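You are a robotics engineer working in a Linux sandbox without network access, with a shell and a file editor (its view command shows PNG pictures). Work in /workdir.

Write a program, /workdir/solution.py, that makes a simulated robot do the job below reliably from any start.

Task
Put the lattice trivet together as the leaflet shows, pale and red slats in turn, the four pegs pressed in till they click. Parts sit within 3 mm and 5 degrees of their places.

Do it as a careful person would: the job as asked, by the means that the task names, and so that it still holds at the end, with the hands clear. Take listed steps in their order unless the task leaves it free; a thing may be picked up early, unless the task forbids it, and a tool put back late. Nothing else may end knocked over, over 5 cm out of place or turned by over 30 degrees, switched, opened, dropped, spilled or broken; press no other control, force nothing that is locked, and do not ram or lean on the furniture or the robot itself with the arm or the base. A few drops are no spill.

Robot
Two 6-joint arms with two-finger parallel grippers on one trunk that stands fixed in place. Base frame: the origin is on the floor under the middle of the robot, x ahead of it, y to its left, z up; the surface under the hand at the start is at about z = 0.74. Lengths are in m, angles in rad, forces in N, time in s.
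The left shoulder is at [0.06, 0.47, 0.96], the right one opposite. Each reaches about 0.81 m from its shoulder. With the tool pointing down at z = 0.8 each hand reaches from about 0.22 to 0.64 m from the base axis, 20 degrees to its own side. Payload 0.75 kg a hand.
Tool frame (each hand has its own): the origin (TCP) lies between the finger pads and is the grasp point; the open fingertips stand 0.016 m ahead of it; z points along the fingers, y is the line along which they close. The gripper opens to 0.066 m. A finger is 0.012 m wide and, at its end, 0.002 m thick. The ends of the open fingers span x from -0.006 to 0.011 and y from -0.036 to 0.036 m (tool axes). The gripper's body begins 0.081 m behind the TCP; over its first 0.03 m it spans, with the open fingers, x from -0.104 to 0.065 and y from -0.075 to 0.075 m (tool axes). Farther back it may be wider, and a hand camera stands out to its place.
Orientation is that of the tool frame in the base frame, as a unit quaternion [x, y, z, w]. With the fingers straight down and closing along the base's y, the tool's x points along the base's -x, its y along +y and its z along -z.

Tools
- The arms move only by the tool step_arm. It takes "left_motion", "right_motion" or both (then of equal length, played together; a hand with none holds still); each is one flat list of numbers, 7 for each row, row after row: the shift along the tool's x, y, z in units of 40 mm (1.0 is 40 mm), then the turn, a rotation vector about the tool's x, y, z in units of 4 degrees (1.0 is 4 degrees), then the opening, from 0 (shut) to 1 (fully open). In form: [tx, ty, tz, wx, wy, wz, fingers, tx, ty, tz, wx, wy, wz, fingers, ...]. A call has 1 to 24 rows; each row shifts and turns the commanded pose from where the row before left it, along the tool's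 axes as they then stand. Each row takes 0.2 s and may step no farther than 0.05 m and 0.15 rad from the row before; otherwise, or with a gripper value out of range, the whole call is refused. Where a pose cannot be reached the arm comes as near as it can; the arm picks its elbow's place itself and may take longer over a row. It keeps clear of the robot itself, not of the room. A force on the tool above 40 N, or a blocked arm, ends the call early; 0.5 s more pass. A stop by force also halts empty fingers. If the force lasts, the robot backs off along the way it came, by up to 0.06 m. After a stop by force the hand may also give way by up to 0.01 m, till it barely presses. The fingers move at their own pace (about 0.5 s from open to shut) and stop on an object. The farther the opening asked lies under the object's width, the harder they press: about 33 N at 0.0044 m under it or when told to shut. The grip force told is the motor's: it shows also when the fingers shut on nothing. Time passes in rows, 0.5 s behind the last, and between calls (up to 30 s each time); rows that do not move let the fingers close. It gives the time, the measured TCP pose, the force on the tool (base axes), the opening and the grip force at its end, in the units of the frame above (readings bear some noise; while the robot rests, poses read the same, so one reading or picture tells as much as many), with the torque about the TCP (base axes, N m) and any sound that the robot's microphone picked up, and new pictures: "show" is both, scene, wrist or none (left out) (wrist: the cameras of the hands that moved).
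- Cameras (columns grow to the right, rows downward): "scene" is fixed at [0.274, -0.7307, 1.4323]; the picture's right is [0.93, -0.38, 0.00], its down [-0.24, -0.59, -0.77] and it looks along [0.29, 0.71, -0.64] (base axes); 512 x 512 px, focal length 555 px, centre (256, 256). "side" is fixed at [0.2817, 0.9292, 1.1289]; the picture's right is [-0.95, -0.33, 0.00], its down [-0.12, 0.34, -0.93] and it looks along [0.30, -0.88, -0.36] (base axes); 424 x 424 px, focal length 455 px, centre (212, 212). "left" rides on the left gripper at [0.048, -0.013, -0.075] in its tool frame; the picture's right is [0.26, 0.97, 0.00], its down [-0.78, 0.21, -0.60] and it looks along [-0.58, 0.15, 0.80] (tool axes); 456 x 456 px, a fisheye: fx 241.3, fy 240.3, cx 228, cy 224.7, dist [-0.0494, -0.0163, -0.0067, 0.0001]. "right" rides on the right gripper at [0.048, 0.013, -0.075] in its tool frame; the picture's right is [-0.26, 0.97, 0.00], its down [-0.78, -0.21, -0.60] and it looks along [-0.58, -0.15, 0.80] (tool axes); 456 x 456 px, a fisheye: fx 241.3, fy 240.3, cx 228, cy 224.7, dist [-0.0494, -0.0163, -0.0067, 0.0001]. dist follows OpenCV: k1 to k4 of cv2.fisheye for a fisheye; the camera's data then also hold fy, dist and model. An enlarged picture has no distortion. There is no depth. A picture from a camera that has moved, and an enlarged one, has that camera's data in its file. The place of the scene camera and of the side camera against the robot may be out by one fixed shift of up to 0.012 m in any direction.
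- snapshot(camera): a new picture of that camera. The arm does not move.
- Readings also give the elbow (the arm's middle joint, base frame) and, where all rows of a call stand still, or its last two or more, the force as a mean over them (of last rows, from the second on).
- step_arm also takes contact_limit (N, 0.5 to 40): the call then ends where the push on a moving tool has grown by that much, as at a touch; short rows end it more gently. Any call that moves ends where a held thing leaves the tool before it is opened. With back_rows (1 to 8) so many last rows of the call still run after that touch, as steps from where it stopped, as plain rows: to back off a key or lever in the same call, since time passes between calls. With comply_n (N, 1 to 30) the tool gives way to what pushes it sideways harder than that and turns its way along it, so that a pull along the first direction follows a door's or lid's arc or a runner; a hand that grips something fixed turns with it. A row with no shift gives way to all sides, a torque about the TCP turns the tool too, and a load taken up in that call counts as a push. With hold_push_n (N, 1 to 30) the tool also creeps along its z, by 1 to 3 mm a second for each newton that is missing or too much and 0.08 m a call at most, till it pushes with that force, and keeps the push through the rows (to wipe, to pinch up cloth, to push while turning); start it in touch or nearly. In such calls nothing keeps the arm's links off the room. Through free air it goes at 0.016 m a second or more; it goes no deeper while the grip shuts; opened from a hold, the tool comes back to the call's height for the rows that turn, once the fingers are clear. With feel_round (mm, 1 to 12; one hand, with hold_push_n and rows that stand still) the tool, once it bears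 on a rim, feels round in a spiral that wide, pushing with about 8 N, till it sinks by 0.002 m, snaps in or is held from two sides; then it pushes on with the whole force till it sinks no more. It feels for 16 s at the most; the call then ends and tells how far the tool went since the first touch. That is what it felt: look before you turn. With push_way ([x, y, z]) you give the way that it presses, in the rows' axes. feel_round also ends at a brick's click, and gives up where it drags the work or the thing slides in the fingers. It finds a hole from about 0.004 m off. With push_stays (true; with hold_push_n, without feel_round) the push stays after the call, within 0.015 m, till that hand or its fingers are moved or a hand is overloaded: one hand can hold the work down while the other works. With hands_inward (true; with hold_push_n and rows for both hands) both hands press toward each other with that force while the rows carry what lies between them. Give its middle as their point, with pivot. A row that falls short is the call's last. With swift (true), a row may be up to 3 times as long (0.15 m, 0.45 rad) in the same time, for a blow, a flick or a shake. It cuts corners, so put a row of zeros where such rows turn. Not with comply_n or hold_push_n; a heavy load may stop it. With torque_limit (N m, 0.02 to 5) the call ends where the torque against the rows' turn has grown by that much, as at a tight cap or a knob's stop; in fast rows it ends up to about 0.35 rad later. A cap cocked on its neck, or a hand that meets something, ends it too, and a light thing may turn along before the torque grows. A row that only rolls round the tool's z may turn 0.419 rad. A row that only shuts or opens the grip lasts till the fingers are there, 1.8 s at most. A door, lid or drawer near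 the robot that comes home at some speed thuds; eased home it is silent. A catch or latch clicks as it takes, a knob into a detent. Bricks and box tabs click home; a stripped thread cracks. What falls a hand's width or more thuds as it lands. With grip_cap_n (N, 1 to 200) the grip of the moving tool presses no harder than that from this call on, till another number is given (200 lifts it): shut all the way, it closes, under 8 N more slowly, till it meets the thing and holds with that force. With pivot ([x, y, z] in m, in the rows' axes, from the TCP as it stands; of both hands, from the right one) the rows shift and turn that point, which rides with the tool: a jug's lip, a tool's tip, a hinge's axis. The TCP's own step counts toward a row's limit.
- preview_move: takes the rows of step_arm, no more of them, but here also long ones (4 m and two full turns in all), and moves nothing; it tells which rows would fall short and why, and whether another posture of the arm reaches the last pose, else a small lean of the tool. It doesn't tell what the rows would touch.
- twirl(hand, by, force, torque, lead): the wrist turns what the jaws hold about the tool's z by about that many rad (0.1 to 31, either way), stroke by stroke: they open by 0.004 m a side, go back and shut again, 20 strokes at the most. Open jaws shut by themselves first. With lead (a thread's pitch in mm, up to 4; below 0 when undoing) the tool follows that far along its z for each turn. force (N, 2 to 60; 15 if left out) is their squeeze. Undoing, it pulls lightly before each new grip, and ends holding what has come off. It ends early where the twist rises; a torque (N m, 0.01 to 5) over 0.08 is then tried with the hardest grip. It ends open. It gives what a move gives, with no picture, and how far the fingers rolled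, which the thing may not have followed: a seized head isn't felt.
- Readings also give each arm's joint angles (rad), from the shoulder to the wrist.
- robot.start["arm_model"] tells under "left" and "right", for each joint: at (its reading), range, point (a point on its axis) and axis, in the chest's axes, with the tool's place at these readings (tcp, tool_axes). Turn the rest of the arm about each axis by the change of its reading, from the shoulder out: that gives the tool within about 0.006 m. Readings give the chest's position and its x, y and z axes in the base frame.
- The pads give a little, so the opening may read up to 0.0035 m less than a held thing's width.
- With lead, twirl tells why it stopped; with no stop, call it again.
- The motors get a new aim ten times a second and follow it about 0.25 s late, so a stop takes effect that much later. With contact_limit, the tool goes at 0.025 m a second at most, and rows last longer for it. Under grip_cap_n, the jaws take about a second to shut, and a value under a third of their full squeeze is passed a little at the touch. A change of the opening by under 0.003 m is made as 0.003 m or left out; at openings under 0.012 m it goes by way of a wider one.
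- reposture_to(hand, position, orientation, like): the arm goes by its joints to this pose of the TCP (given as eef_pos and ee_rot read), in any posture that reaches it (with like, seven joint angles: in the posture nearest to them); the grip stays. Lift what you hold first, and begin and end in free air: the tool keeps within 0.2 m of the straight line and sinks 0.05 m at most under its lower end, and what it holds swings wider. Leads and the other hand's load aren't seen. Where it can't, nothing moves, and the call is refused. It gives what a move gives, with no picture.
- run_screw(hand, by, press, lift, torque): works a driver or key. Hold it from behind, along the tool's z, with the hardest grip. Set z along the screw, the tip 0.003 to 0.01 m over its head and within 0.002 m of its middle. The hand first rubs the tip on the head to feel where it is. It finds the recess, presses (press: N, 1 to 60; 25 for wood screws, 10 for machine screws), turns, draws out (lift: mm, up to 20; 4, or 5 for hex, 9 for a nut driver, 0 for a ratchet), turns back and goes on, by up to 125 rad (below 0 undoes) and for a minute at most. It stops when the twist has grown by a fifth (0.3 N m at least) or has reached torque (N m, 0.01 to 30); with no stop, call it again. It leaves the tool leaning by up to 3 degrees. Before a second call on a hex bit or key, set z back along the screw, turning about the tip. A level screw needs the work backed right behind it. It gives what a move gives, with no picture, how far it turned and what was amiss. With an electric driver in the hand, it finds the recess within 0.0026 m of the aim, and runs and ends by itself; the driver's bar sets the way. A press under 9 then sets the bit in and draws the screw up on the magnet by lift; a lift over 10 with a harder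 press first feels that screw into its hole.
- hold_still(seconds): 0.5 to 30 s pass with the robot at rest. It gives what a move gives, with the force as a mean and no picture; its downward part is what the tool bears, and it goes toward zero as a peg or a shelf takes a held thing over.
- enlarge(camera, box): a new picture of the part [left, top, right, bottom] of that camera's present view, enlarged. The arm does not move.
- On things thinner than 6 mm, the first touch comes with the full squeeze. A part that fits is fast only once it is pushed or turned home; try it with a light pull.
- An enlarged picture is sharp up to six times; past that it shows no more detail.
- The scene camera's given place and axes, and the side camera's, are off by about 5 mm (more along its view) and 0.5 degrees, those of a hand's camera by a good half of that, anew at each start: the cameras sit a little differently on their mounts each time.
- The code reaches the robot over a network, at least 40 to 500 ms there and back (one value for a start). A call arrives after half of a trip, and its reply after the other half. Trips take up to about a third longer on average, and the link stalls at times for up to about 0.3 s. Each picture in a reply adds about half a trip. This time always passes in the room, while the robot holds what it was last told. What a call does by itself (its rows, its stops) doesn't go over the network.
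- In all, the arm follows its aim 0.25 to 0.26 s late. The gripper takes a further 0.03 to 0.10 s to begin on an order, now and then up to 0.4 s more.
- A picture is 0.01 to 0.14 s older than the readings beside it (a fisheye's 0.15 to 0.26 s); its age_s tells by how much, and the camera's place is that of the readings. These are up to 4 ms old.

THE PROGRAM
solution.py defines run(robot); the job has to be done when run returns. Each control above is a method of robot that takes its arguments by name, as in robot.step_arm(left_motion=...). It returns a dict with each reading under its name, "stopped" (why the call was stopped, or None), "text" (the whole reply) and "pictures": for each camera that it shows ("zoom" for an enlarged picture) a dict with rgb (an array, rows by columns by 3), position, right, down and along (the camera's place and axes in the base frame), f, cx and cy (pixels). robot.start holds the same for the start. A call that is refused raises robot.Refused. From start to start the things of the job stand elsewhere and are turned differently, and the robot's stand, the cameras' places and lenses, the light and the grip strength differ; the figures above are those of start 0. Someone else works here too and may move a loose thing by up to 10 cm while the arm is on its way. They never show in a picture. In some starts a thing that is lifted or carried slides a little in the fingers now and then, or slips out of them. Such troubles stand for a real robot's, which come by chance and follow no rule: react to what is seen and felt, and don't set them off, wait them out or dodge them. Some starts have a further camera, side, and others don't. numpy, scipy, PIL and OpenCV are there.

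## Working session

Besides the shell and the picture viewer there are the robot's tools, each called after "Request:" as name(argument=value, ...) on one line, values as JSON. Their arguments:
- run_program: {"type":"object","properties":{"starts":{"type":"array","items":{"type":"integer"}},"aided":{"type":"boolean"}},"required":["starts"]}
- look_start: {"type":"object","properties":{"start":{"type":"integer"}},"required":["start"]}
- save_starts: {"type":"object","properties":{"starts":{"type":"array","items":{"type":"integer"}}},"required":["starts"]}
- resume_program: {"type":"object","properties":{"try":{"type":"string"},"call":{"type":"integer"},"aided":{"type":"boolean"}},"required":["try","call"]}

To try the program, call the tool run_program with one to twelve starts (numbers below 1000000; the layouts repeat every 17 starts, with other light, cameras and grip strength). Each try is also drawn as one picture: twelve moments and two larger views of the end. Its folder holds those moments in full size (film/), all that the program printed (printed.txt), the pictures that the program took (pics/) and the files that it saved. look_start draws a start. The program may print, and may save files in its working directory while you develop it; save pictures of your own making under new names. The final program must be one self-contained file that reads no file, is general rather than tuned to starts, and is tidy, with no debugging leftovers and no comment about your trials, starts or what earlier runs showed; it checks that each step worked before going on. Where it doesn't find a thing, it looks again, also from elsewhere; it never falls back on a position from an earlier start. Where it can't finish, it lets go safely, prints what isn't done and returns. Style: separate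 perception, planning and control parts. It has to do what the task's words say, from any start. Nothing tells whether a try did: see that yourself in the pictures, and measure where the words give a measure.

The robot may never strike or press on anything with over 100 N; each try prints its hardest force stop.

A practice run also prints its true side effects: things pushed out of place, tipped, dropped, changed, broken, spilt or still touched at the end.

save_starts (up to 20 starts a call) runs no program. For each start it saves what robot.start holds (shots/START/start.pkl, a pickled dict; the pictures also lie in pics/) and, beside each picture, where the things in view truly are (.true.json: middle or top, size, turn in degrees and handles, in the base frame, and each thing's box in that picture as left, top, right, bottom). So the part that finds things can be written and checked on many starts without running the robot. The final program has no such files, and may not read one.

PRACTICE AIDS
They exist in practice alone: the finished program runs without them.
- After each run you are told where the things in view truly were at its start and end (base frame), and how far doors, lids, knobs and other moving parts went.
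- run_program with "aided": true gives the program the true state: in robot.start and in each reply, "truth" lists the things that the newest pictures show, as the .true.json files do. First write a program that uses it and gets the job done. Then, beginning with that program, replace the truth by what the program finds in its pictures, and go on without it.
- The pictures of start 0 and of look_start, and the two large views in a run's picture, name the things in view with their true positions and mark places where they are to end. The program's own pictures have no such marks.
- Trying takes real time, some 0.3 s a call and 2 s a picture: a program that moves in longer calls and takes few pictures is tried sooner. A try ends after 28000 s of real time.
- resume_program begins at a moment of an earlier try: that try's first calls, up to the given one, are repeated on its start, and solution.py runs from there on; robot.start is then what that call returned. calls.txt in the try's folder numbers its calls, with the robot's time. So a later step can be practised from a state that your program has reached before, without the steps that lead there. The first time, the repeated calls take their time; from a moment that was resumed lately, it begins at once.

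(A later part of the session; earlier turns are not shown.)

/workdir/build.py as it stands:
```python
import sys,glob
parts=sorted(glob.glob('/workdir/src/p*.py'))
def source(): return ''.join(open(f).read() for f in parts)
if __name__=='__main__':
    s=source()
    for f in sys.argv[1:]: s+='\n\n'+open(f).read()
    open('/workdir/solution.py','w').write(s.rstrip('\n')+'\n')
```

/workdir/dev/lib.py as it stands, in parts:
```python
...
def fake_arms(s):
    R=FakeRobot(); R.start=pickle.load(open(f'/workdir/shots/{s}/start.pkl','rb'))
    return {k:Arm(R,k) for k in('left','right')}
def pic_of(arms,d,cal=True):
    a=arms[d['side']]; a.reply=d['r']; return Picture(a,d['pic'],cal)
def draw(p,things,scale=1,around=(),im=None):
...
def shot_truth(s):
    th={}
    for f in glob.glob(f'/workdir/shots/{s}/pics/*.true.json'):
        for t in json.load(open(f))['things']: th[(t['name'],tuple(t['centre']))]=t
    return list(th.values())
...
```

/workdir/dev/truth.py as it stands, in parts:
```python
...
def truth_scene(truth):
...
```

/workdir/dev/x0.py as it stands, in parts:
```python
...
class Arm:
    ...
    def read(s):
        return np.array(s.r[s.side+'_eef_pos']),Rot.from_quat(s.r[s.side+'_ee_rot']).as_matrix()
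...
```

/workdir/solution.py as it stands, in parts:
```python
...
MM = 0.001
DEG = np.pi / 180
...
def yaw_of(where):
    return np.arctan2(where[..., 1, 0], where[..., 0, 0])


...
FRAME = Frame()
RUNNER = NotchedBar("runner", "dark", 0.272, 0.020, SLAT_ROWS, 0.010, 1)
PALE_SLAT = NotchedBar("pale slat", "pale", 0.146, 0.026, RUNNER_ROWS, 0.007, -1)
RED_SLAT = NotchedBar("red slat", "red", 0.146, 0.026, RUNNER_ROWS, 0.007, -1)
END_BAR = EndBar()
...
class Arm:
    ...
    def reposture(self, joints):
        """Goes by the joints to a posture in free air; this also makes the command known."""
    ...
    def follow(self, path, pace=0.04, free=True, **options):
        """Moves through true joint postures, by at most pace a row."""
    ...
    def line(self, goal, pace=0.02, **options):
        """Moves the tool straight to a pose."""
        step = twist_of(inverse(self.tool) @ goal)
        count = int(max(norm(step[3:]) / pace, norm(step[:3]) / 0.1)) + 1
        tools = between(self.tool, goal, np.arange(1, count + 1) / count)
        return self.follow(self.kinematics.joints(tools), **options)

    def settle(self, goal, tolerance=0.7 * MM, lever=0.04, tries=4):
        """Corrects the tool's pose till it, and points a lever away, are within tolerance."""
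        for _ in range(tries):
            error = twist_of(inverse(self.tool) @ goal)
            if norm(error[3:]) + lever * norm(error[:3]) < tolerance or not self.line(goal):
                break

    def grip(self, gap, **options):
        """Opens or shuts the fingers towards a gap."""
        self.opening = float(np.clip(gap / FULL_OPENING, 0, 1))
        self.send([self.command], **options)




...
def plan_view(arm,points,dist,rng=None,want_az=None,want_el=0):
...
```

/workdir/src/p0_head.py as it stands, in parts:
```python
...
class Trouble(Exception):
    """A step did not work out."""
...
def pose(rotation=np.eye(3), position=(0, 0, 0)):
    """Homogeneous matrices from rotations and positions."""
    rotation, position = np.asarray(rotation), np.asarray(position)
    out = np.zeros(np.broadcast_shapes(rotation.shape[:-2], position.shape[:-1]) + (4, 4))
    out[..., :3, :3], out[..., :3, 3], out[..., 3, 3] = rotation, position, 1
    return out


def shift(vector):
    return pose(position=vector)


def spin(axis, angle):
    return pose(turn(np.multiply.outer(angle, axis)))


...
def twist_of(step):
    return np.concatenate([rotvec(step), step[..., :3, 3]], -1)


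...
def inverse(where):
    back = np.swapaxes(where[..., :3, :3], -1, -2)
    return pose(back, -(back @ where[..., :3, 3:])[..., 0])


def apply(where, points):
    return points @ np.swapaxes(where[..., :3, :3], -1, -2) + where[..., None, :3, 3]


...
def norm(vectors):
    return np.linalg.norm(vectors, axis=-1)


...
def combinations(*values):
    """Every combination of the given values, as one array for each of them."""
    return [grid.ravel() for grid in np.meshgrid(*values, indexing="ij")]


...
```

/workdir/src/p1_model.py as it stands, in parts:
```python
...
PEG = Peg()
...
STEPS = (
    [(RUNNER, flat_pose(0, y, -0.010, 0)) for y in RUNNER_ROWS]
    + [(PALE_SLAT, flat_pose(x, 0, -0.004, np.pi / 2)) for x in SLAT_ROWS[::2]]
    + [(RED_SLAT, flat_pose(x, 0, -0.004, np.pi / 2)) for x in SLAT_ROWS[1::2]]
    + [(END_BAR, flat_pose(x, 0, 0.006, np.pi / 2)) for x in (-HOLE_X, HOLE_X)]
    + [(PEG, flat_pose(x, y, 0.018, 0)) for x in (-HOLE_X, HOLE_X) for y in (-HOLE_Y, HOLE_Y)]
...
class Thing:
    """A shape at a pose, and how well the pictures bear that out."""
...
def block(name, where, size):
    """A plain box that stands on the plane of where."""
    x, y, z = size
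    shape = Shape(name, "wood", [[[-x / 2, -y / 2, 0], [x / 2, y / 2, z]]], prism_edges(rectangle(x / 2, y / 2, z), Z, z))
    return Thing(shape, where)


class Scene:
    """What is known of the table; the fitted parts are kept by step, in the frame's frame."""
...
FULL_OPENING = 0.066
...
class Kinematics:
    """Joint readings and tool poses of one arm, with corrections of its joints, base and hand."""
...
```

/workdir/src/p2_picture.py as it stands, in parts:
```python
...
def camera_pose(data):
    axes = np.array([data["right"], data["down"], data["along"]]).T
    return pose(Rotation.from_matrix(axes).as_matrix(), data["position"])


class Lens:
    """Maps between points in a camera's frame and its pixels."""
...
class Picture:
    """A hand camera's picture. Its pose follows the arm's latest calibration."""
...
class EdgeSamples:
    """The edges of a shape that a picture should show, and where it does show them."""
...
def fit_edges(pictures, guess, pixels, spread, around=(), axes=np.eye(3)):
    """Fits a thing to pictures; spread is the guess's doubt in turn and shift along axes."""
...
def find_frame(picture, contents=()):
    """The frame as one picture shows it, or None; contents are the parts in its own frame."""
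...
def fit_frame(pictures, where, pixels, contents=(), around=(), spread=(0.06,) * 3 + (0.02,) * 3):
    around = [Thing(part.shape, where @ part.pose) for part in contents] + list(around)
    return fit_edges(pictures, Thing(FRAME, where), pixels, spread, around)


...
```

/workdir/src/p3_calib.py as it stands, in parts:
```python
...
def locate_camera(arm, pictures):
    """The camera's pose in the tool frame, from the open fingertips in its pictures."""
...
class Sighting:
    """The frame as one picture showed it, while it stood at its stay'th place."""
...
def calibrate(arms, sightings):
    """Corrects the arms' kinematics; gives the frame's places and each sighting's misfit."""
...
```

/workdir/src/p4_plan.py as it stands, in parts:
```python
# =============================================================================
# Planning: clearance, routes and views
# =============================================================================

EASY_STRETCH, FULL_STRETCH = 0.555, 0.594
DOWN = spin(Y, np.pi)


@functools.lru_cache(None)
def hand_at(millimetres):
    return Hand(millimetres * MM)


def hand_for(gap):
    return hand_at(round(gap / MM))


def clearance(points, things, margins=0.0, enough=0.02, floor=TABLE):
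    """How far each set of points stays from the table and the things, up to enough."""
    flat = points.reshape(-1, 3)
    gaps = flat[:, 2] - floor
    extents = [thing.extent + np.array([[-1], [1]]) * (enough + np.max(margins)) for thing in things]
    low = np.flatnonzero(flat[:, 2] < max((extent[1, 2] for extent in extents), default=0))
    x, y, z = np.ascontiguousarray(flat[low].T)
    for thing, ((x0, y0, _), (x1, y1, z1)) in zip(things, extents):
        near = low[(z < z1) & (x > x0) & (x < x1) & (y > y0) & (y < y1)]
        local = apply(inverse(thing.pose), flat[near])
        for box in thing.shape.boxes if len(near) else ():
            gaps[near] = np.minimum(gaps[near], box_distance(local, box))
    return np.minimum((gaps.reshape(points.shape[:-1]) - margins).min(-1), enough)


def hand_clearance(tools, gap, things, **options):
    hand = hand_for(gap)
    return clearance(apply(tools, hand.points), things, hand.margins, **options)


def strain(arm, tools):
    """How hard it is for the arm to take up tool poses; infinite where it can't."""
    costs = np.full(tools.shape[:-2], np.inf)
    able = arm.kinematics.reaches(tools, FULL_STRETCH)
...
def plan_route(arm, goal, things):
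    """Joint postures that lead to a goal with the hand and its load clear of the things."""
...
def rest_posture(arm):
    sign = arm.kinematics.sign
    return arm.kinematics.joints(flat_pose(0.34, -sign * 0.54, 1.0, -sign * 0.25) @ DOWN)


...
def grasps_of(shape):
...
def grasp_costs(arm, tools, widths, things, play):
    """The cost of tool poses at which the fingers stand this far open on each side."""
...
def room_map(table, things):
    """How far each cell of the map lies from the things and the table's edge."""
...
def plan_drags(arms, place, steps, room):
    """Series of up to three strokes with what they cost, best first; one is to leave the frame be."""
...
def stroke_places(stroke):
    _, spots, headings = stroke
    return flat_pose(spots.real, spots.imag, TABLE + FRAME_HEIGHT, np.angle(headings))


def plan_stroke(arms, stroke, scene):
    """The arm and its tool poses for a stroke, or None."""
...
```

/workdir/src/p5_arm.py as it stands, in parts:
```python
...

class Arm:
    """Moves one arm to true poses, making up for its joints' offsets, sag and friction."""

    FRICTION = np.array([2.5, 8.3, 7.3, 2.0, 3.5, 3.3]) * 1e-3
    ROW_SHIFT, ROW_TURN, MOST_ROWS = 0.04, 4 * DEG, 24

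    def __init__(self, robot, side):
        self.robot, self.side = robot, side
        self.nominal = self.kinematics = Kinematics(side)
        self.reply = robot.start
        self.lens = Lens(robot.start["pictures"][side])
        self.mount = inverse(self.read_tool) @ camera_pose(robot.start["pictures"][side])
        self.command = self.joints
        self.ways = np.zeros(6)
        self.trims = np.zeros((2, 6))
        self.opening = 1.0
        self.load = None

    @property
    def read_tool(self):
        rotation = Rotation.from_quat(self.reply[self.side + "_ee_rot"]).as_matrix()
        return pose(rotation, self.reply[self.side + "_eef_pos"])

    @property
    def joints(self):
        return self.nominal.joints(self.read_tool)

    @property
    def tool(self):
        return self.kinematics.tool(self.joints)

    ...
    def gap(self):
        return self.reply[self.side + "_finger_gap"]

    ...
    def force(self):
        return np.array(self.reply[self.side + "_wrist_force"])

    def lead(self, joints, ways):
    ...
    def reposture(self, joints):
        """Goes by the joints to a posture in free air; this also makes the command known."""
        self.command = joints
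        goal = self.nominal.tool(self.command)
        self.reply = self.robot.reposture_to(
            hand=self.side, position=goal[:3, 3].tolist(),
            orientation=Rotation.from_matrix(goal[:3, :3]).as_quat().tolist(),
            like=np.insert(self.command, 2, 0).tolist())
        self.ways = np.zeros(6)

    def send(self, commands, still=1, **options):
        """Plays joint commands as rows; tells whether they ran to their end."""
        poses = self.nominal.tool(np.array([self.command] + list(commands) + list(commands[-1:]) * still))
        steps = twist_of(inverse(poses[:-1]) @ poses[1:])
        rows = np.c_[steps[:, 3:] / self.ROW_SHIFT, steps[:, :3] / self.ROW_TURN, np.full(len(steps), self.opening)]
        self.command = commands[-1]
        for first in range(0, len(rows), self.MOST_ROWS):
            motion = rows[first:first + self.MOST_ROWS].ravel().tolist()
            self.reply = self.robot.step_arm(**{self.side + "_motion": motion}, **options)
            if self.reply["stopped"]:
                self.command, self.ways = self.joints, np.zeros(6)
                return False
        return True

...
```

View /workdir/pics/m.png

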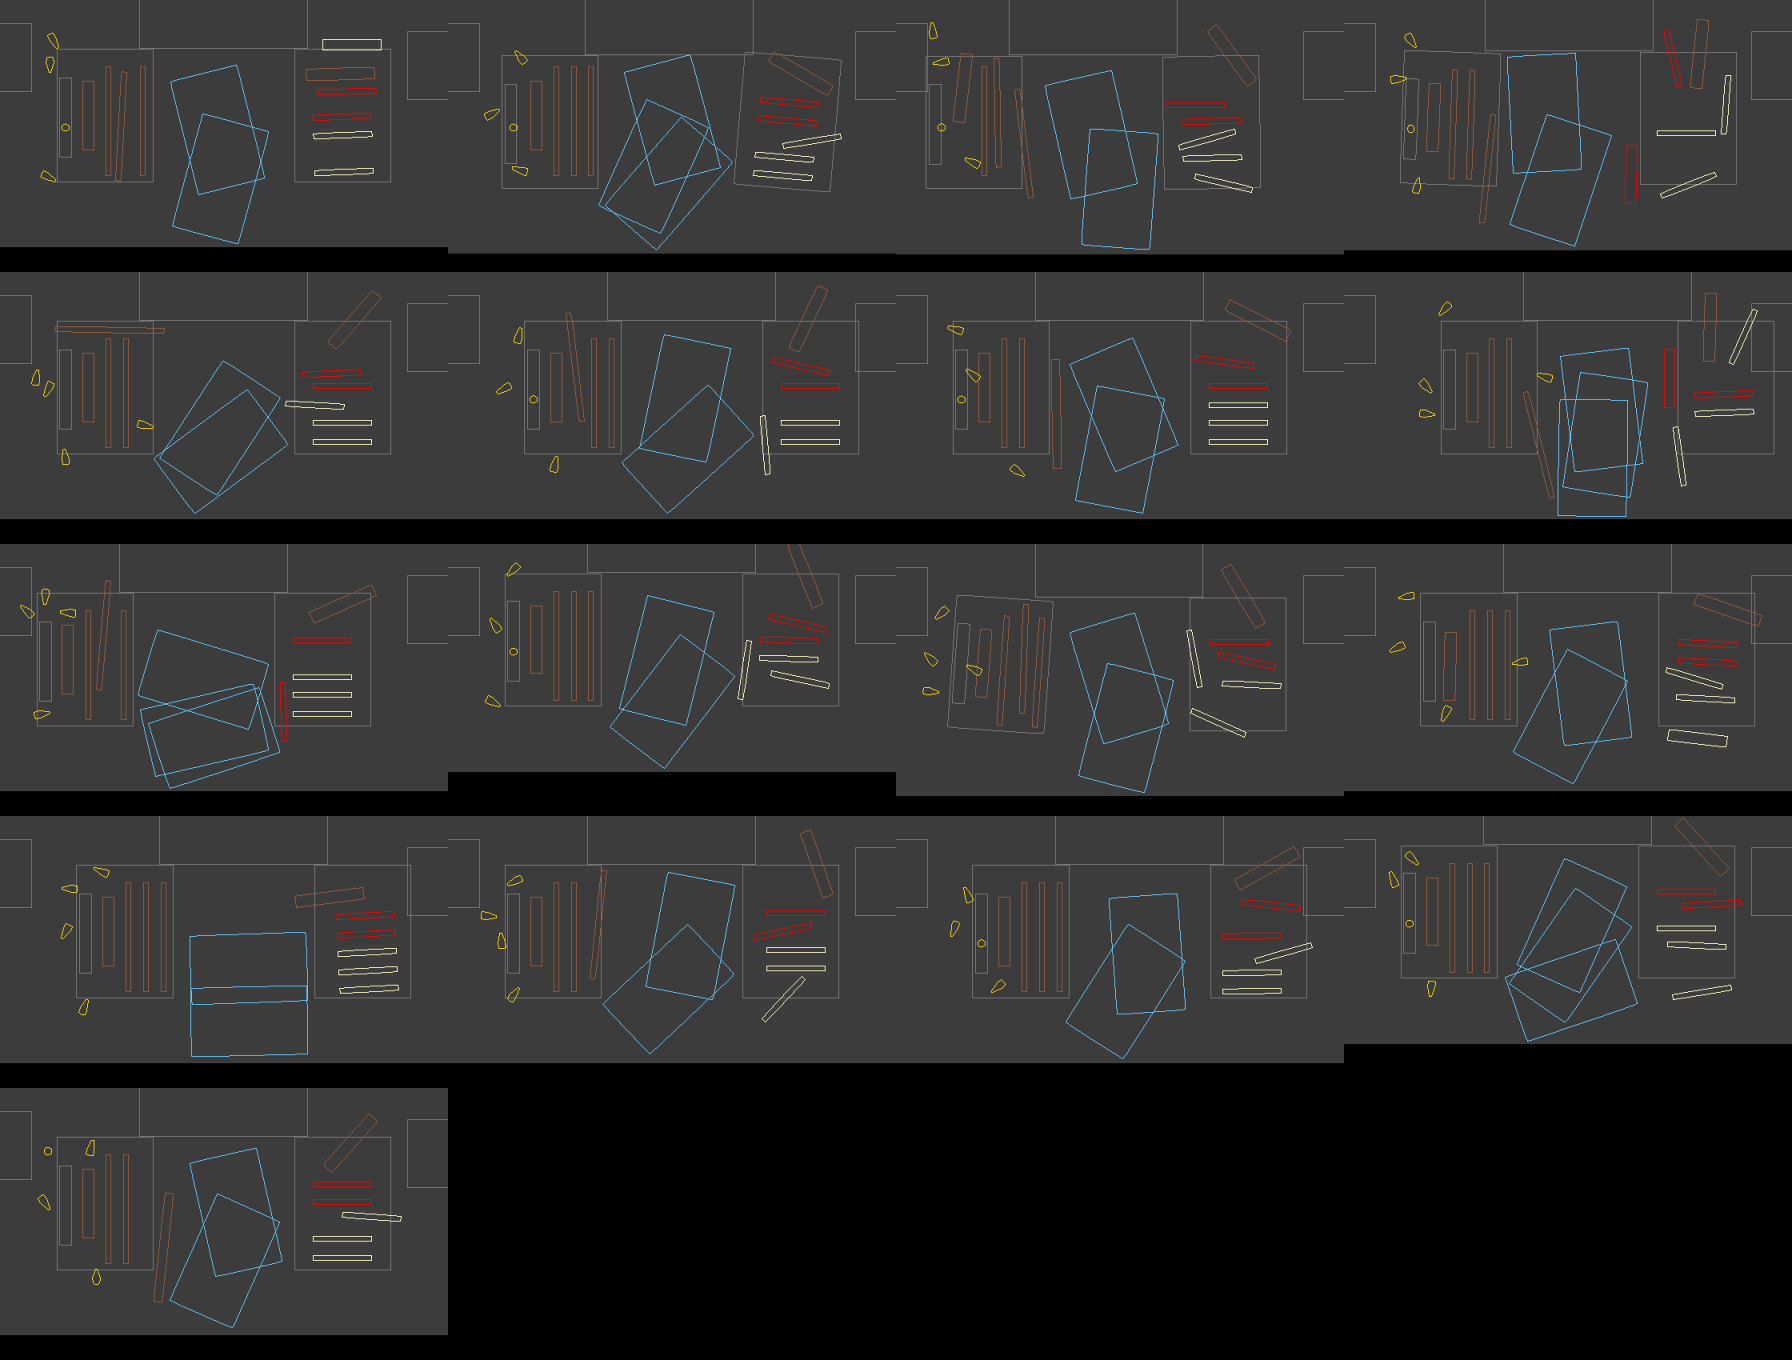

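```bash
cd /workdir; python3 - <<'E'
s=open('src/p4_plan.py').read()
marker='''

# =============================================================================
# Planning: dragging the frame'''
new='''

# =============================================================================
# Planning: from where a part lies to its place
# =============================================================================

PICK_PLAY, RELEASE_PLAY, HANDOVER_PLAY = 0.003, 0.002, 0.006
HANDOVER_COST = 2.5
MEETING_SPOT = np.array([0.36, 0, 0.89])


def release_place(scene, step):
    """Where the hand lets go of a step's part: pegs are pressed the last of their way."""
    shape, place = STEPS[step]
    return scene.frame.pose @ shift(0.007 * Z * (shape is PEG)) @ place


def fitting_options(arm, scene, steps, poses, widths):
    """For each step and way round: the part's pose, and the cost of each grasp there."""
    places = np.array([release_place(scene, step) @ STEPS[step][0].symmetries for step in steps])
    return places, grasp_costs(arm, places[:, :, None] @ poses, widths, scene.things(), RELEASE_PLAY)


def fitting_costs(arms, scene, steps):
    """For each arm, the cost of fitting the part of one of these steps with each grasp."""
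    grasps = grasps_of(STEPS[steps[0]][0])
    return {arm: fitting_options(arm, scene, steps, grasps.poses, grasps.widths)[1].min((0, 1)) for arm in arms}


def plan_fitting(arm, scene, steps):
    """The cost, the step and the pose for the part in the hand."""
    places, costs = fitting_options(arm, scene, steps, inverse(arm.load.pose)[None], arm.gap)
    best = np.unravel_index(np.argmin(costs), costs.shape)[:2]
    return costs.min(), steps[best[0]], places[best]


def meeting_tools(arm):
    """Poses in which an arm can hold a part out to the other one."""
    heading, lean, roll = combinations(np.arange(-60, 61, 20), np.arange(15, 91, 15), np.arange(18) * 20)
    turns = spin(Z, (heading + 90 * arm.kinematics.sign) * DEG) @ spin(Y, -lean * DEG) @ DOWN @ spin(Z, roll * DEG)
    tools = np.vstack([shift(MEETING_SPOT + rise * Z) @ turns for rise in (-0.03, 0.04)])
    costs = strain(arm, tools) + 3 * (tools[:, 2, 3] - MEETING_SPOT[2])
    return tools[costs < 0.6], costs[costs < 0.6]


def plan_handover(giver, taker, load, width, scene, onward, twice=True):
    """The cost from here on, the giver's pose, and the taker's grasp and its width."""
    shape, grasps = load.shape, grasps_of(load.shape)
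    takes = (shape.symmetries[::1 + (shape is PEG), None] @ grasps.poses).reshape(-1, 4, 4)
    kinds = np.arange(len(takes)) % len(grasps.poses)
    later = np.minimum(onward[taker], onward[giver].min() + HANDOVER_COST if twice else np.inf)
    costs = (grasps.costs + later)[kinds]
    costs[(load.pose @ takes)[:, 2, 2] > 0.3] = np.inf
    for gap in np.unique(grasps.widths):
        able = np.isfinite(costs) & (grasps.widths[kinds] == gap)
        room = hand_clearance(load.pose @ takes[able], gap + 2 * HANDOVER_PLAY, [Thing(hand_for(width + 0.01), pose())],
                              enough=0.012, floor=-np.inf)
        costs[able] += np.where(room > 0.003, 60 * (0.012 - room), np.inf)
    best = np.argsort(costs)[:min(150, np.isfinite(costs).sum())]
    gives, efforts = meeting_tools(giver)
    things = scene.things()
    clear = np.minimum(hand_clearance(gives, width, things), clearance(apply(gives @ load.pose, shape.points), things))
    gives, efforts = gives[clear > 0.018], efforts[clear > 0.018]
    tools = (gives @ load.pose)[:, None] @ takes[best]
    facing = taker.kinematics.sign * tools[..., 1, 2] > 0.25
    totals = np.where(facing, costs[best] + efforts[:, None], np.inf)
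    totals[facing] += np.maximum(strain(taker, tools[facing]), strain(taker, tools[facing] @ shift(-0.06 * Z)))
    for _ in range(8 * totals.size and 8):
        give, take = np.unravel_index(np.argmin(totals), totals.shape)
        cost, kind = totals[give, take], kinds[best[take]]
        if not np.isfinite(cost):
            break
        if hand_clearance(tools[give, take][None], FULL_OPENING, things)[0] < 0.015:
            totals[give, take] = np.inf
            continue
        if later[kind] < onward[taker][kind]:
            held = Thing(shape, inverse(takes[best[take]]))
            cost += plan_handover(taker, giver, held, grasps.widths[kind], scene, onward, False)[0] - later[kind]
        if np.isfinite(cost):
            return cost + HANDOVER_COST, gives[give], takes[best[take]], grasps.widths[kind]
        totals[:, kinds[best] == kind] = np.inf
    return np.inf, None, None, None


def plan_pick(arms, scene, steps):
    """The arm, the loose part, the grasp and its width that lead best to one of these steps."""
    shape = STEPS[steps[0]][0]
    grasps, onward = grasps_of(shape), fitting_costs(arms, scene, steps)
    rolls = np.array([0] if shape is PEG else [0, -8, 8, -16, 16, -24, 24]) * DEG
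    poses = (spin(X, rolls)[:, None] @ shape.symmetries).reshape(-1, 1, 4, 4) @ grasps.poses
    options = []
    for arm, part in itertools.product(arms, [part for part in scene.loose if part.shape is shape]):
        tools = part.pose @ poses
        costs = grasp_costs(arm, tools, grasps.widths, scene.things(without=part), PICK_PLAY) + grasps.costs
        costs += np.repeat(12 * np.abs(rolls), len(shape.symmetries))[:, None] + 4 * tools[..., 2, 1] ** 2
        ways, costs = costs.argmin(0), costs.min(0)
        for kind in np.flatnonzero(np.isfinite(costs)):
            choice = (arm, part, poses[ways[kind], kind], grasps.widths[kind])
            options.append((costs[kind], onward[arm][kind], kind, choice))
    best = min([(cost + later, choice) for cost, later, _, choice in options], key=lambda o: o[0], default=(np.inf,))
    tried = set()
    for cost, _, kind, (arm, part, grasp, width) in sorted(options, key=lambda option: option[0]):
        family = (arm, width, tuple(np.round(grasps.poses[kind, :3, 2] * 1.5)), round(grasps.poses[kind, 0, 3] / 0.03))
        if cost + HANDOVER_COST < best[0] - 0.3 and family not in tried and len(tried) < 8:
            tried.add(family)
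            load, taker = Thing(shape, inverse(grasps.poses[kind])), arms[arm is arms[0]]
            cost += plan_handover(arm, taker, load, width, scene, onward)[0]
            best = min(best, (cost, (arm, part, grasp, width)), key=lambda option: option[0])
    if not np.isfinite(best[0]):
        raise Trouble(f"no way to bring a {shape.name} to its place")
    return best[1]
'''
s=s.replace(marker,new+marker)
open('src/p4_plan.py','w').write(s)

s=open('src/p5_arm.py').read()
s=s.replace('''class Arm:
    """Moves one arm''','''class Link:
    """The robot, and the readings that it gave last."""

    def __init__(self, robot):
        self.robot, self.reply = robot, robot.start

    def call(self, control, **arguments):
        try:
            self.reply = getattr(self.robot, control)(**arguments)
        except self.robot.Refused as refusal:
            raise Trouble(f"{control} was refused: {refusal}") from None
        return self.reply


class Arm:
    """Moves one arm''')
s=s.replace('''    def __init__(self, robot, side):
        self.robot, self.side = robot, side
        self.nominal = self.kinematics = Kinematics(side)
        self.reply = robot.start
        self.lens = Lens(robot.start["pictures"][side])
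        self.mount = inverse(self.read_tool) @ camera_pose(robot.start["pictures"][side])
''','''    def __init__(self, link, side):
        self.link, self.side = link, side
        self.nominal = self.kinematics = Kinematics(side)
        self.lens = Lens(link.reply["pictures"][side])
        self.mount = inverse(self.read_tool) @ camera_pose(link.reply["pictures"][side])
''')
s=s.replace('''    @property
    def read_tool(self):
        rotation = Rotation.from_quat(self.reply[self.side + "_ee_rot"]).as_matrix()
        return pose(rotation, self.reply[self.side + "_eef_pos"])
''','''    def reading(self, name):
        return np.array(self.link.reply[f"{self.side}_{name}"])

    @property
    def read_tool(self):
        return pose(Rotation.from_quat(self.reading("ee_rot")).as_matrix(), self.reading("eef_pos"))
''')
s=s.replace('return self.reply[self.side + "_finger_gap"]','return float(self.reading("finger_gap"))')
s=s.replace('''        return np.array(self.reply[self.side + "_wrist_force"])
''','''        return self.reading("wrist_force")

    @property
    def held(self):
        """The load in the base frame."""
        return Thing(self.load.shape, self.tool @ self.load.pose)

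    def picture(self, calibrated=True):
        return Picture(self, self.link.call("snapshot", camera=self.side)["pictures"][self.side], calibrated)
''')
s=s.replace('''        self.reply = self.robot.reposture_to(
            hand=self.side, position=goal[:3, 3].tolist(),
            orientation=Rotation.from_matrix(goal[:3, :3]).as_quat().tolist(),
            like=np.insert(self.command, 2, 0).tolist())
''','''        self.link.call("reposture_to", hand=self.side, position=goal[:3, 3].tolist(),
                       orientation=Rotation.from_matrix(goal[:3, :3]).as_quat().tolist(),
                       like=np.insert(self.command, 2, 0).tolist())
''')
s=s.replace('''            self.reply = self.robot.step_arm(**{self.side + "_motion": motion}, **options)
            if self.reply["stopped"]:
''','''            if self.link.call("step_arm", **{self.side + "_motion": motion}, **options)["stopped"]:
''')
open('src/p5_arm.py','w').write(s)
s=open('dev/lib.py').read()
s=s.replace("return {k:Arm(R,k) for k in('left','right')}","return {k:Arm(Link(R),k) for k in('left','right')}").replace("a.reply=d['r']","a.link.reply=d['r']")
open('dev/lib.py','w').write(s)
E
cd dev; cat > t4.py <<'E'
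from lib import *
GROUPS=[[0,1,2],[3,4,5],[6,7],[8,9],[10,11,12,13]]
for s in map(int,sys.argv[1:]):
    arms=list(fake_arms(s).values()); sc=truth_scene(shot_truth(s)); t=time.time()
    c,st=plan_drags(arms,sc.frame.pose,STEPS,room_map(sc.table,sc.fixtures+sc.loose))[0]
    sc.frame.pose=stroke_places(st[-1])[-1]; out=[]
    for g in GROUPS:
        g=list(g)
        while g:
            try: arm,part,grasp,width=plan_pick(arms,sc,g)
            except Trouble as e: out.append(f'!!{STEPS[g[0]][0].name}{[ (p.position*1000).round() for p in sc.loose if p.shape is STEPS[g[0]][0]]}'); sc.fitted.update({k:Thing(*STEPS[k]) for k in g}); break
            tool=part.pose@grasp; txt=f"{part.shape.name[:3]}:{arm.side[0]}{np.arccos(-tool[2,2])/DEG:.0f}"+(f"r{np.arcsin(tool[2,1])/DEG:.0f}" if abs(tool[2,1])>.05 else '')
            sc.loose.remove(part); G=grasps_of(part.shape)
            allg=(part.shape.symmetries[:,None]@G.poses).reshape(-1,4,4); grasp=allg[np.argmin(norm(twist_of(inverse(allg)@grasp)*[.03,.03,.03,1,1,1]))]
            arm.load=Thing(part.shape,inverse(grasp))
            for k in range(4):
                arm.link.reply=dict(arm.link.reply,**{arm.side+'_finger_gap':width})
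                c,step,pl=plan_fitting(arm,sc,g)
                if np.isfinite(c): txt+=f">{np.arccos(-(pl@inverse(arm.load.pose))[2,2])/DEG:.0f}({c:.1f})"; break
                other=arms[arm is arms[0]]
                c,give,take,width=plan_handover(arm,other,arm.load,width,sc,fitting_costs(arms,sc,g))
                if give is None: txt+='!!H'; step=g[0]; break
                txt+=f'H{width*1000:.0f}'; other.load=Thing(part.shape,inverse(take)); arm.load=None; arm=other
            g.remove(step); sc.fitted[step]=Thing(*STEPS[step]); arm.load=None; out.append(txt)
    print(s,' '.join(out),round(time.time()-t,1),flush=True)
E
python3 t4.py 0 1 2 3 4 5 6 7 8 > /tmp/a.txt & python3 t4.py 9 10 11 12 13 14 15 16; wait; cat /tmp/a.txt
```

```text
9 run:l12>12(0.0) run:l12>12(0.0) run:l18>18(0.0) pal:r12>12(0.0) pal:r12>12(0.0) pal:r12>12(0.0) red:r12>12(0.0) red:r24>24(0.0) end:l6>6(0.3) end:r30>30(0.3) peg:l18>60(0.1) peg:l0>0(0.0) peg:l12H18>24(0.0) !!peg[array([782., 388., 750.])] 8.1
10 run:l0>0(0.0) run:l6>6(0.0) run:l24>24(0.1) pal:rnan>0(0.0) pal:r0>0(0.0) pal:r6>6(0.0) red:r0>0(0.0) red:r6>6(0.0) end:l0>0(0.3) end:r30>30(0.3) peg:l18>60(0.1) peg:l18>60(0.2) peg:l25>54(0.1) peg:l29H18>6(0.0) 3.9
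11 run:l6>6(0.0) run:l12>12(0.0) run:l18>18(0.0) pal:r0>0(0.0) pal:r6>6(0.0) pal:r6H12H12>24(0.0) red:r0>0(0.0) red:r6>6(0.0) end:lnan>0(0.3) !!end bar[array([ 674., -401.,  756.])] peg:l19>60(0.1) peg:l18>60(0.5) peg:l37H18>6(0.0) peg:l23r-15H18>18(0.1) 10.4
12 run:l6>6(0.0) run:l12>12(0.0) run:l18>18(0.0) pal:r0>0(0.0) pal:r0>0(0.0) pal:r0>0(0.0) red:r0>0(0.0) red:r0>0(0.0) end:l0>0(0.3) end:r25r-8>24(0.4) peg:l24r15>60(0.1) peg:l18H18>6(0.0) !!peg[array([696., 296., 759.]), array([656., 374., 750.])] 3.9
13 run:l6>6(0.0) run:l6>6(0.0) run:l6>6(0.0) pal:r6>6(0.0) pal:r6>6(0.0) pal:r12>12(0.0) red:r6>6(0.0) red:r12>12(0.0) end:l0>0(0.3) end:r24>24(0.3) peg:l16>60(0.1) peg:l12H18>6(0.0) peg:l29H18>6(0.0) !!peg[array([516., 424., 750.])] 8.8
14 run:l6>6(0.0) run:l12>12(0.0) run:l12>12(0.1) pal:r0>0(0.0) pal:r0>0(0.0) pal:r6>6(0.0) red:r0>0(0.0) red:r6>6(0.0) end:l0>0(0.3) !!end bar[array([ 708., -369.,  755.])] peg:l19>60(0.1) peg:l0>0(0.0) peg:l18>60(0.4) !!peg[array([632., 375., 750.])] 2.5
15 run:l6>6(0.0) run:l6>6(0.0) run:l12>12(0.0) pal:r0>0(0.0) pal:r0>0(0.0) pal:r24H12>6(0.0) red:r6>6(0.0) red:r20r8>18(0.0) end:l6>6(0.3) end:r42>42(0.4) peg:l18>60(0.1) peg:l0>0(0.0) peg:l16r-15H18>12(0.0) !!peg[array([740., 396., 759.])] 6.7
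16 run:l0>0(0.0) run:l6>6(0.0) run:l0H12>6(0.0) pal:r0>0(0.0) pal:r6>6(0.0) pal:r12>12(0.0) red:r0>0(0.0) red:r6>6(0.0) end:l0>0(0.3) end:r36>36(0.4) peg:l8>54(0.1) peg:l31>48(0.1) peg:l18>60(0.7) peg:l18H18>60(0.1) 5.6
0 run:lnan>nan(0.0) run:l0>nan(0.0) run:l12>12(0.1) pal:r0>nan(0.0) pal:r6>6(0.0) !!pale slat[array([ 727., -320.,  746.])] red:r0>nan(0.0) red:r12>12(0.0) end:l0>nan(0.3) !!end bar[array([ 654., -292.,  756.])] peg:l19>60(0.1) peg:l0>nan(0.0) peg:l12H18>12(0.0) !!peg[array([747., 430., 750.])] 6.0
1 run:l0>0(0.0) run:l0>0(0.0) run:l6>6(0.0) pal:r0>0(0.0) pal:r0>0(0.0) pal:r6>6(0.0) red:r0>0(0.0) red:r6>6(0.0) end:l0>0(0.3) end:r24>24(0.3) peg:l19>60(0.1) peg:l25>54(0.1) peg:l37>42(0.1) !!peg[array([520., 395., 782.])] 3.4
2 run:l0>0(0.0) run:l0>0(0.0) run:l18>18(0.1) pal:r0>0(0.0) pal:r0>0(0.0) pal:r12>12(0.0) red:r0>0(0.0) red:r18>18(0.0) end:l6>6(0.3) end:r30>30(0.3) peg:l19>60(0.1) peg:l6>6(0.0) peg:l23r-15H18>18(0.1) !!peg[array([751., 465., 749.])] 6.3
3 run:l0>nan(0.0) run:l0>nan(0.0) run:l12>12(0.0) pal:r0>nan(0.0) pal:r6>6(0.0) pal:r18>18(0.0) red:r30>30(0.0) red:r12H12>nan(0.0) end:l0>nan(0.3) end:r30>30(0.3) peg:l0>nan(0.0) peg:l1H18>6(0.0) peg:l15r15H18>24(0.2) !!peg[array([746., 397., 749.])] 10.7
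4 run:l0>0(0.0) run:l6>6(0.0) run:l20r16>12(0.0) pal:r0>0(0.0) pal:r6>6(0.0) pal:r12>12(0.0) red:r0>0(0.0) red:r12>12(0.0) end:l0>0(0.3) end:r30>30(1.2) peg:l19>60(0.1) peg:l24>54(0.2) peg:l3H18>6(0.0) peg:l12H18>36(0.1) 11.7
5 run:l12>12(0.0) run:l12>12(0.0) run:l18>18(0.0) pal:r0>0(0.0) pal:r0>0(0.0) pal:rnan>0(0.0) red:r0>0(0.0) red:r0>0(0.0) end:l0>0(0.3) end:r24>24(0.6) peg:l18>60(0.1) peg:l0>0(0.0) peg:l23r-15>60(0.9) peg:l26r15>60(2.0) 2.1
6 run:l0>nan(0.0) run:l6>6(0.0) run:l0H12>6(0.0) pal:r0>nan(0.0) pal:r6>6(0.0) pal:r18>18(0.0) red:r0>nan(0.0) red:r18>18(0.0) end:l0>nan(0.3) !!end bar[array([ 718., -346.,  755.])] peg:l18>60(0.1) peg:l43>36(0.0) peg:l0>nan(0.0) peg:l19r-15H18>12(0.0) 9.3
7 run:l12>12(0.0) run:r24>24(0.1) !!runner[array([535., 145., 760.])] pal:r0>0(0.0) pal:r0>0(0.0) pal:r18>18(0.0) red:r0>0(0.0) !!red slat[array([ 573., -254.,  746.])] end:l6>6(0.3) end:r24>24(0.3) peg:l18>60(0.1) peg:l18>60(0.2) !!peg[array([573.,  46., 749.]), array([754., 300., 749.])] 2.3
8 run:l0>0(0.0) run:l0>0(0.0) run:l6>6(0.0) pal:r0>0(0.0) pal:r6>6(0.0) pal:r30>30(0.3) red:r0>0(0.0) red:r18>18(0.0) end:l0>0(0.3) !!end bar[array([ 689., -298.,  756.])] peg:l18>60(0.1) peg:l24r15>60(0.1) peg:l30H18>6(0.0) !!peg[array([663., 484., 749.])] 4.4/workdir/dev/t4.py:12: RuntimeWarning: invalid value encountered in arccos
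  tool=part.pose@grasp; txt=f"{part.shape.name[:3]}:{arm.side[0]}{np.arccos(-tool[2,2])/DEG:.0f}"+(f"r{np.arcsin(tool[2,1])/DEG:.0f}" if abs(tool[2,1])>.05 else '')
/workdir/dev/t4.py:19: RuntimeWarning: invalid value encountered in arccos
  if np.isfinite(c): txt+=f">{np.arccos(-(pl@inverse(arm.load.pose))[2,2])/DEG:.0f}({c:.1f})"; break
/workdir/dev/t4.py:12: RuntimeWarning: invalid value encountered in arccos
  tool=part.pose@grasp; txt=f"{part.shape.name[:3]}:{arm.side[0]}{np.arccos(-tool[2,2])/DEG:.0f}"+(f"r{np.arcsin(tool[2,1])/DEG:.0f}" if abs(tool[2,1])>.05 else '')
```

```bash
cd /workdir; cat > src/p6_skills.py <<'E'
# =============================================================================
# Control: the hands' skills
# =============================================================================

HOVER = 0.045
TOUCH = 14


class Hands:
    """What the two arms can do; each skill checks its outcome and updates the scene."""

    def __init__(self, robot):
        self.link, self.scene = Link(robot), Scene()
        self.arms = [Arm(self.link, side) for side in ("left", "right")]

    def other(self, arm):
        return self.arms[arm is self.arms[0]]

    def obstacles(self, arm):
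        other = self.other(arm)
        return self.scene.things() + [Thing(hand_for(other.gap), other.tool)] + ([other.held] if other.load else [])

    def travel(self, arm, joints):
        if not arm.follow(plan_route(arm, joints, self.obstacles(arm)), pace=0.03 if arm.load else 0.045):
            raise Trouble(f"the {arm.side} arm was stopped on its way: {self.link.reply['stopped']}")

    def rest(self, arm):
        if np.abs(arm.joints - rest_posture(arm)).max() > 0.1:
            self.travel(arm, rest_posture(arm))

    def hover(self, arm, tool):
        """Takes the tool to a pose in free air, with the other arm out of the way."""
        self.rest(self.other(arm))
        self.travel(arm, arm.kinematics.joints(tool))

    def view(self, arm, points, distance, side=Z, calibrated=True):
        """A picture of the points, or None where the arm can't take one."""
        joints = plan_view(arm, points, self.scene.things(), distance, side)
        if joints is None:
            return None
        self.hover(arm, arm.kinematics.tool(joints))
        return arm.picture(calibrated)

    def close_on(self, arm, tool, width, things):
        """Goes in along the fingers, as far open as there is room for, and grips."""
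        plays = [play for play in (0.009, 0.007, 0.005, 0.004)
                 if hand_clearance(tool[None], width + 2 * play, things, floor=-np.inf)[0] > 0.002]
        arm.opening = (width + 2 * max(plays, default=PICK_PLAY)) / FULL_OPENING
        arm.line(tool @ shift(-0.022 * Z), still=2)
        arm.settle(tool @ shift(-0.020 * Z), 1.5 * MM)
        if arm.line(tool, contact_limit=TOUCH):
            arm.settle(tool, 1.2 * MM, tries=2)
        note('close_on', twist_of(inverse(tool) @ arm.tool) * 1000, self.link.reply['stopped'])
        if norm(arm.tool[:3, 3] - tool[:3, 3]) < 0.005:
            arm.grip(0)
            note('gap', arm.gap)
            if width - 0.0045 < arm.gap < width + 0.005:
                return
        self.let_go(arm, width)
        raise Trouble("the fingers missed their hold")

    def let_go(self, arm, width):
        """Opens a little, draws back along the fingers, and opens fully."""
        arm.load = None
        arm.grip(width + 2 * RELEASE_PLAY + 0.002)
        arm.line(arm.tool @ shift(-0.025 * Z))
        arm.opening = 1.0
        arm.line(shift(0.015 * Z) @ arm.tool @ shift(-0.025 * Z), still=2)

    def pick(self, arm, part, grasp, width):
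        self.hover(arm, shift(0.015 * Z) @ part.pose @ grasp @ shift(-HOVER * Z))
        things = self.scene.things(without=part)
        picture = arm.picture()
        seen = fit_resting([picture], part, 20, things)
        note('pick', part.shape.name, seen.score, seen.seen, twist_of(inverse(part.pose) @ seen.pose) * 1000, picture=picture, things=[seen])
        if seen.score < 0.45:
            raise Trouble(f"the {part.shape.name} is not where it was")
        part.pose = seen.pose
        self.close_on(arm, part.pose @ grasp, width, things)
        self.scene.loose.remove(part)
        arm.load = Thing(part.shape, inverse(grasp))
        arm.line(shift(0.05 * Z) @ arm.tool)
        self.check_load(arm)

    def check_load(self, arm):
        """Measures how the part sits in the fingers."""
        picture = arm.picture()
        seen = fit_held(picture, arm.held)
        note('load', seen.score, seen.seen, twist_of(inverse(arm.held.pose) @ seen.pose) * 1000, arm.gap, picture=picture, things=[seen])
        if arm.gap < 0.003:
            raise Trouble(f"the {arm.load.shape.name} has left the hand")
        if seen.score > 0.4:
            arm.load.pose = inverse(arm.tool) @ seen.pose
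        return picture

    def check_frame(self, picture, pixels=10):
        """Measures the frame's place anew."""
        scene, arm = self.scene, picture.arm
        around = [arm.held] if arm.load else []
        seen = fit_frame([picture], scene.frame.pose, pixels, scene.fitted.values(), around, (0.004, 0.004, 0.05, 0.01, 0.01, 0.002))
        note('frame', seen.score, seen.seen, twist_of(inverse(scene.frame.pose) @ seen.pose) * 1000, picture=picture, things=[seen])
        scene.frame.pose = seen.pose

    def drag(self, arm, tools):
        self.hover(arm, shift(0.015 * Z) @ tools[0] @ shift(-HOVER * Z))
        before = self.scene.frame.pose
        self.check_frame(arm.picture())
        tools = self.scene.frame.pose @ inverse(before) @ tools
        self.close_on(arm, tools[0], 0.010, self.scene.things(without=self.scene.frame))
        grasp = inverse(self.scene.frame.pose) @ arm.tool
        arm.follow(arm.kinematics.joints(tools[1:]), pace=0.012, free=False)
        note('drag', twist_of(inverse(tools[-1]) @ arm.tool) * 1000, arm.force, self.link.reply['stopped'])
        self.scene.frame.pose = arm.tool @ inverse(grasp)
        self.let_go(arm, 0.016)
E
cat >> src/p2_picture.py <<'E'
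def fit_resting(pictures, guess, pixels, around):
    """Fits a thing that is taken to rest as the guess does."""
    tilt = 0.04 if guess.shape is PEG else 0.01
    return fit_edges(pictures, guess, pixels, (tilt, tilt, 0.15, 0.015, 0.015, 0.0015), around)


def fit_held(picture, guess, pixels=10):
    """Fits a thing that lies flat between the pads of the picture's hand."""
    spread = (0.015, 0.15, 0.015, 0.006, 0.0005, 0.005)
    return fit_edges([picture], guess, pixels, spread, axes=picture.arm.tool[:3, :3])


E
cat > dev/harness.py <<'E'
import pickle,sys,time,os
np.set_printoptions(precision=1,suppress=True,linewidth=200)
NOTES=open('notes.txt','a'); COUNT=[0]; SHOTS=[0]; TRUTH={}
def draw(p,things,scale=1,around=()):
    im=cv2.resize(p.rgb,None,fx=scale,fy=scale,interpolation=cv2.INTER_CUBIC).copy()
    for t in things:
        e=EdgeSamples(p,t.shape,t.pose,around)
        for (u,v),pol in zip(e.pixels*scale,e.polarity): im[max(0,int(v-.5)):int(v+.5),max(0,int(u-.5)):int(u+.5)]=(0,0,255) if pol else (0,255,0)
    return im
def pack(p): return dict(side=p.arm.side,joints=p.joints,data=p.data,kin=p.arm.kinematics.__dict__,mount=p.arm.mount,gap=p.arm.gap)
def note(*a,picture=None,things=()):
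    tag=''
    if picture is not None:
        SHOTS[0]+=1; tag=f'[n{SHOTS[0]:03d}]'
        cv2.imwrite(f'n{SHOTS[0]:03d}.jpg',draw(picture,things,2)[...,::-1],[1,92])
        pickle.dump(dict(pack(picture),things=[(t.shape.name,t.pose) for t in things]),open(f'n{SHOTS[0]:03d}.pkl','wb'))
    print(f'#{COUNT[0]}',tag,*[f'{x:.3f}' if isinstance(x,float) else x for x in a],file=NOTES,flush=True)
_call=Link.call
def _counted(self,control,**kw):
    COUNT[0]+=1; r=_call(self,control,**kw)
    if r.get('truth'): TRUTH['last']=r['truth']
    if r.get('stopped') or 'click' in r['text'] or 'thud' in r['text']: note('   reply',r['stopped'],[l for l in r['text'].split('\n') if 'click' in l or 'thud' in l][:2])
    return r
Link.call=_counted
SHAPES={s.name:s for s in (FRAME,RUNNER,PALE_SLAT,RED_SLAT,END_BAR,PEG)}
def dump_thing(t): return (t.shape.name if t.shape.name in SHAPES else (t.shape.name,t.shape.size),t.pose)
def load_thing(d): return Thing(SHAPES[d[0]],d[1]) if isinstance(d[0],str) else block(d[0][0],d[1],d[0][1])
def checkpoint(h,name):
    sc=h.scene
    st=dict(count=COUNT[0],shots=SHOTS[0],table=sc.table,frame=sc.frame.pose,fixtures=[dump_thing(t) for t in sc.fixtures],loose=[dump_thing(t) for t in sc.loose],fitted={k:dump_thing(t) for k,t in sc.fitted.items()},
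        arms=[dict({k:v for k,v in a.__dict__.items() if k not in('link','kinematics','nominal','lens','load')},kin=a.kinematics.__dict__,lens=a.lens.__dict__,load=a.load and dump_thing(a.load)) for a in h.arms],reply={k:v for k,v in h.link.reply.items() if k!='pictures'})
    pickle.dump(st,open(f'cp_{COUNT[0]}.pkl','wb')); note('== checkpoint',name)
def restore(robot,path):
    st=pickle.load(open(path,'rb')); h=Hands.__new__(Hands); h.link=Link(robot); h.scene=sc=Scene(); COUNT[0]=st['count']; SHOTS[0]=st['shots']; h.arms=[]
    sc.table=st['table']; sc.frame=Thing(FRAME,st['frame']); sc.fixtures=[load_thing(t) for t in st['fixtures']]; sc.loose=[load_thing(t) for t in st['loose']]; sc.fitted={k:load_thing(t) for k,t in st['fitted'].items()}
    for d in st['arms']:
        a=Arm.__new__(Arm); a.__dict__.update(d); a.link=h.link; a.nominal=Kinematics(a.side); a.kinematics=Kinematics(a.side); a.kinematics.__dict__.update(d['kin']); del a.kin
        a.lens=Lens.__new__(Lens); a.lens.__dict__.update(d['lens']); a.load=d['load'] and load_thing(d['load']); h.arms.append(a)
    return h
E
cat > dev/r2.py <<'E'
def align(f,ref):
    if f.pose[:3,0]@ref[:3,0]<0:
        A=np.diag([-1,-1,1,-1,-1,1.]); f.pose=f.pose@spin(Z,np.pi); f.information=A@f.information@A
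    return f
def sight(h,S,stay,n,calibrated):
    pics={}
    for a in h.arms:
        pics[a]=[]
        for k in range(n):
            az=k*2.4+stay; p=h.view(a,apply(h.scene.frame.pose,FRAME.edges[::12,:3]),[.17,.25,.2,.28][k%4],np.array([.5*np.cos(az),.5*np.sin(az),.866]),calibrated)
            if p: pics[a].append(p)
        if not calibrated: a.mount=locate_camera(a,pics[a])
        for p in pics[a]:
            f=find_frame(p)
            if f: S.append(Sighting(p,align(f,h.scene.frame.pose),stay))
    places,mis=calibrate(h.arms,S); note('cal',mis); h.scene.frame.pose=places[stay]
def setup(robot):
    h=Hands(robot); th={}
    for t in robot.start['truth']: th[(t['name'],tuple(t['centre']))]=t
    h.scene=sc=truth_scene(list(th.values())); f0=sc.frame.pose
    for a in h.arms: a.reposture(rest_posture(a))
    S=[]; sight(h,S,0,5,False); note('gauge',twist_of(inverse(f0)@sc.frame.pose)*1000)
    for k in range(4):
        c,st=plan_drags(h.arms,sc.frame.pose,STEPS,room_map(sc.table,sc.fixtures+sc.loose))[0]
        note('drags',c,len(st))
        if not st: break
        arm,tools=plan_stroke(h.arms,st[0],sc); want=stroke_places(st[0]); note('stroke',arm.side,st[0][0],want[0,:2,3]*1000,yaw_of(want[0])/DEG,want[-1,:2,3]*1000,yaw_of(want[-1])/DEG)
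        h.drag(arm,tools)
        f=align(find_frame(h.view(arm,apply(sc.frame.pose,FRAME.edges[::12,:3]),.22)),sc.frame.pose); sc.frame.pose=f.pose
        note('after',f.pose[:2,3]*1000,yaw_of(f.pose)/DEG)
    sight(h,S,1,3,True)
    checkpoint(h,'frame')
    return h
def straight(h,arm,steps):
    sc=h.scene; c,step,place=plan_fitting(arm,sc,steps); local=inverse(sc.frame.pose)@place
    h.hover(arm,shift(.04*Z)@place@inverse(arm.load.pose)); h.check_frame(h.check_load(arm))
    goal=sc.frame.pose@local@inverse(arm.load.pose)
    def where(): return twist_of(inverse(local)@inverse(sc.frame.pose)@arm.held.pose)*1000
    arm.line(shift(.026*Z)@goal); note('above',where()); arm.settle(shift(.024*Z)@goal,.6*MM,.12); note('settled',where())
    arm.line(shift(-.001*Z)@goal,pace=.004,contact_limit=8,free=False); note('down',where(),arm.force)
    h.check_load(arm)
    h.let_go(arm,.012); p=arm.picture(); h.check_frame(p)
    seen=fit_edges([p],Thing(STEPS[step][0],sc.frame.pose@local),8,(.05,)*3+(.005,)*3,sc.things())
    note('placed',seen.score,twist_of(inverse(sc.frame.pose@local)@seen.pose)*1000,picture=p,things=[seen]); note([(t['name'],t['centre'],t['tilt']) for t in TRUTH['last'] if t['name']=='long dark runner'])
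    sc.fitted[step]=Thing(*STEPS[step]); steps.remove(step)
def run(robot):
    h=setup(robot); steps=[0,1,2]
    while steps:
        arm,part,grasp,width=plan_pick(h.arms,h.scene,steps)
        h.pick(arm,part,grasp,width); straight(h,arm,steps)
E
python3 build.py dev/harness.py dev/truth.py dev/r2.py; python3 -m pyflakes solution.py 2>/dev/null | head; grep -n "def fit_resting" -B8 src/p2_picture.py | head -20
```

```text
255-    around = [Thing(part.shape, where @ part.pose) for part in contents] + list(around)
256-    return fit_edges(pictures, Thing(FRAME, where), pixels, spread, around)
257-
258-
259-def is_sure(thing):
260-    return thing.score > 0.6 and thing.seen > 0.3
261-
262-
263:def fit_resting(pictures, guess, pixels, around):
```

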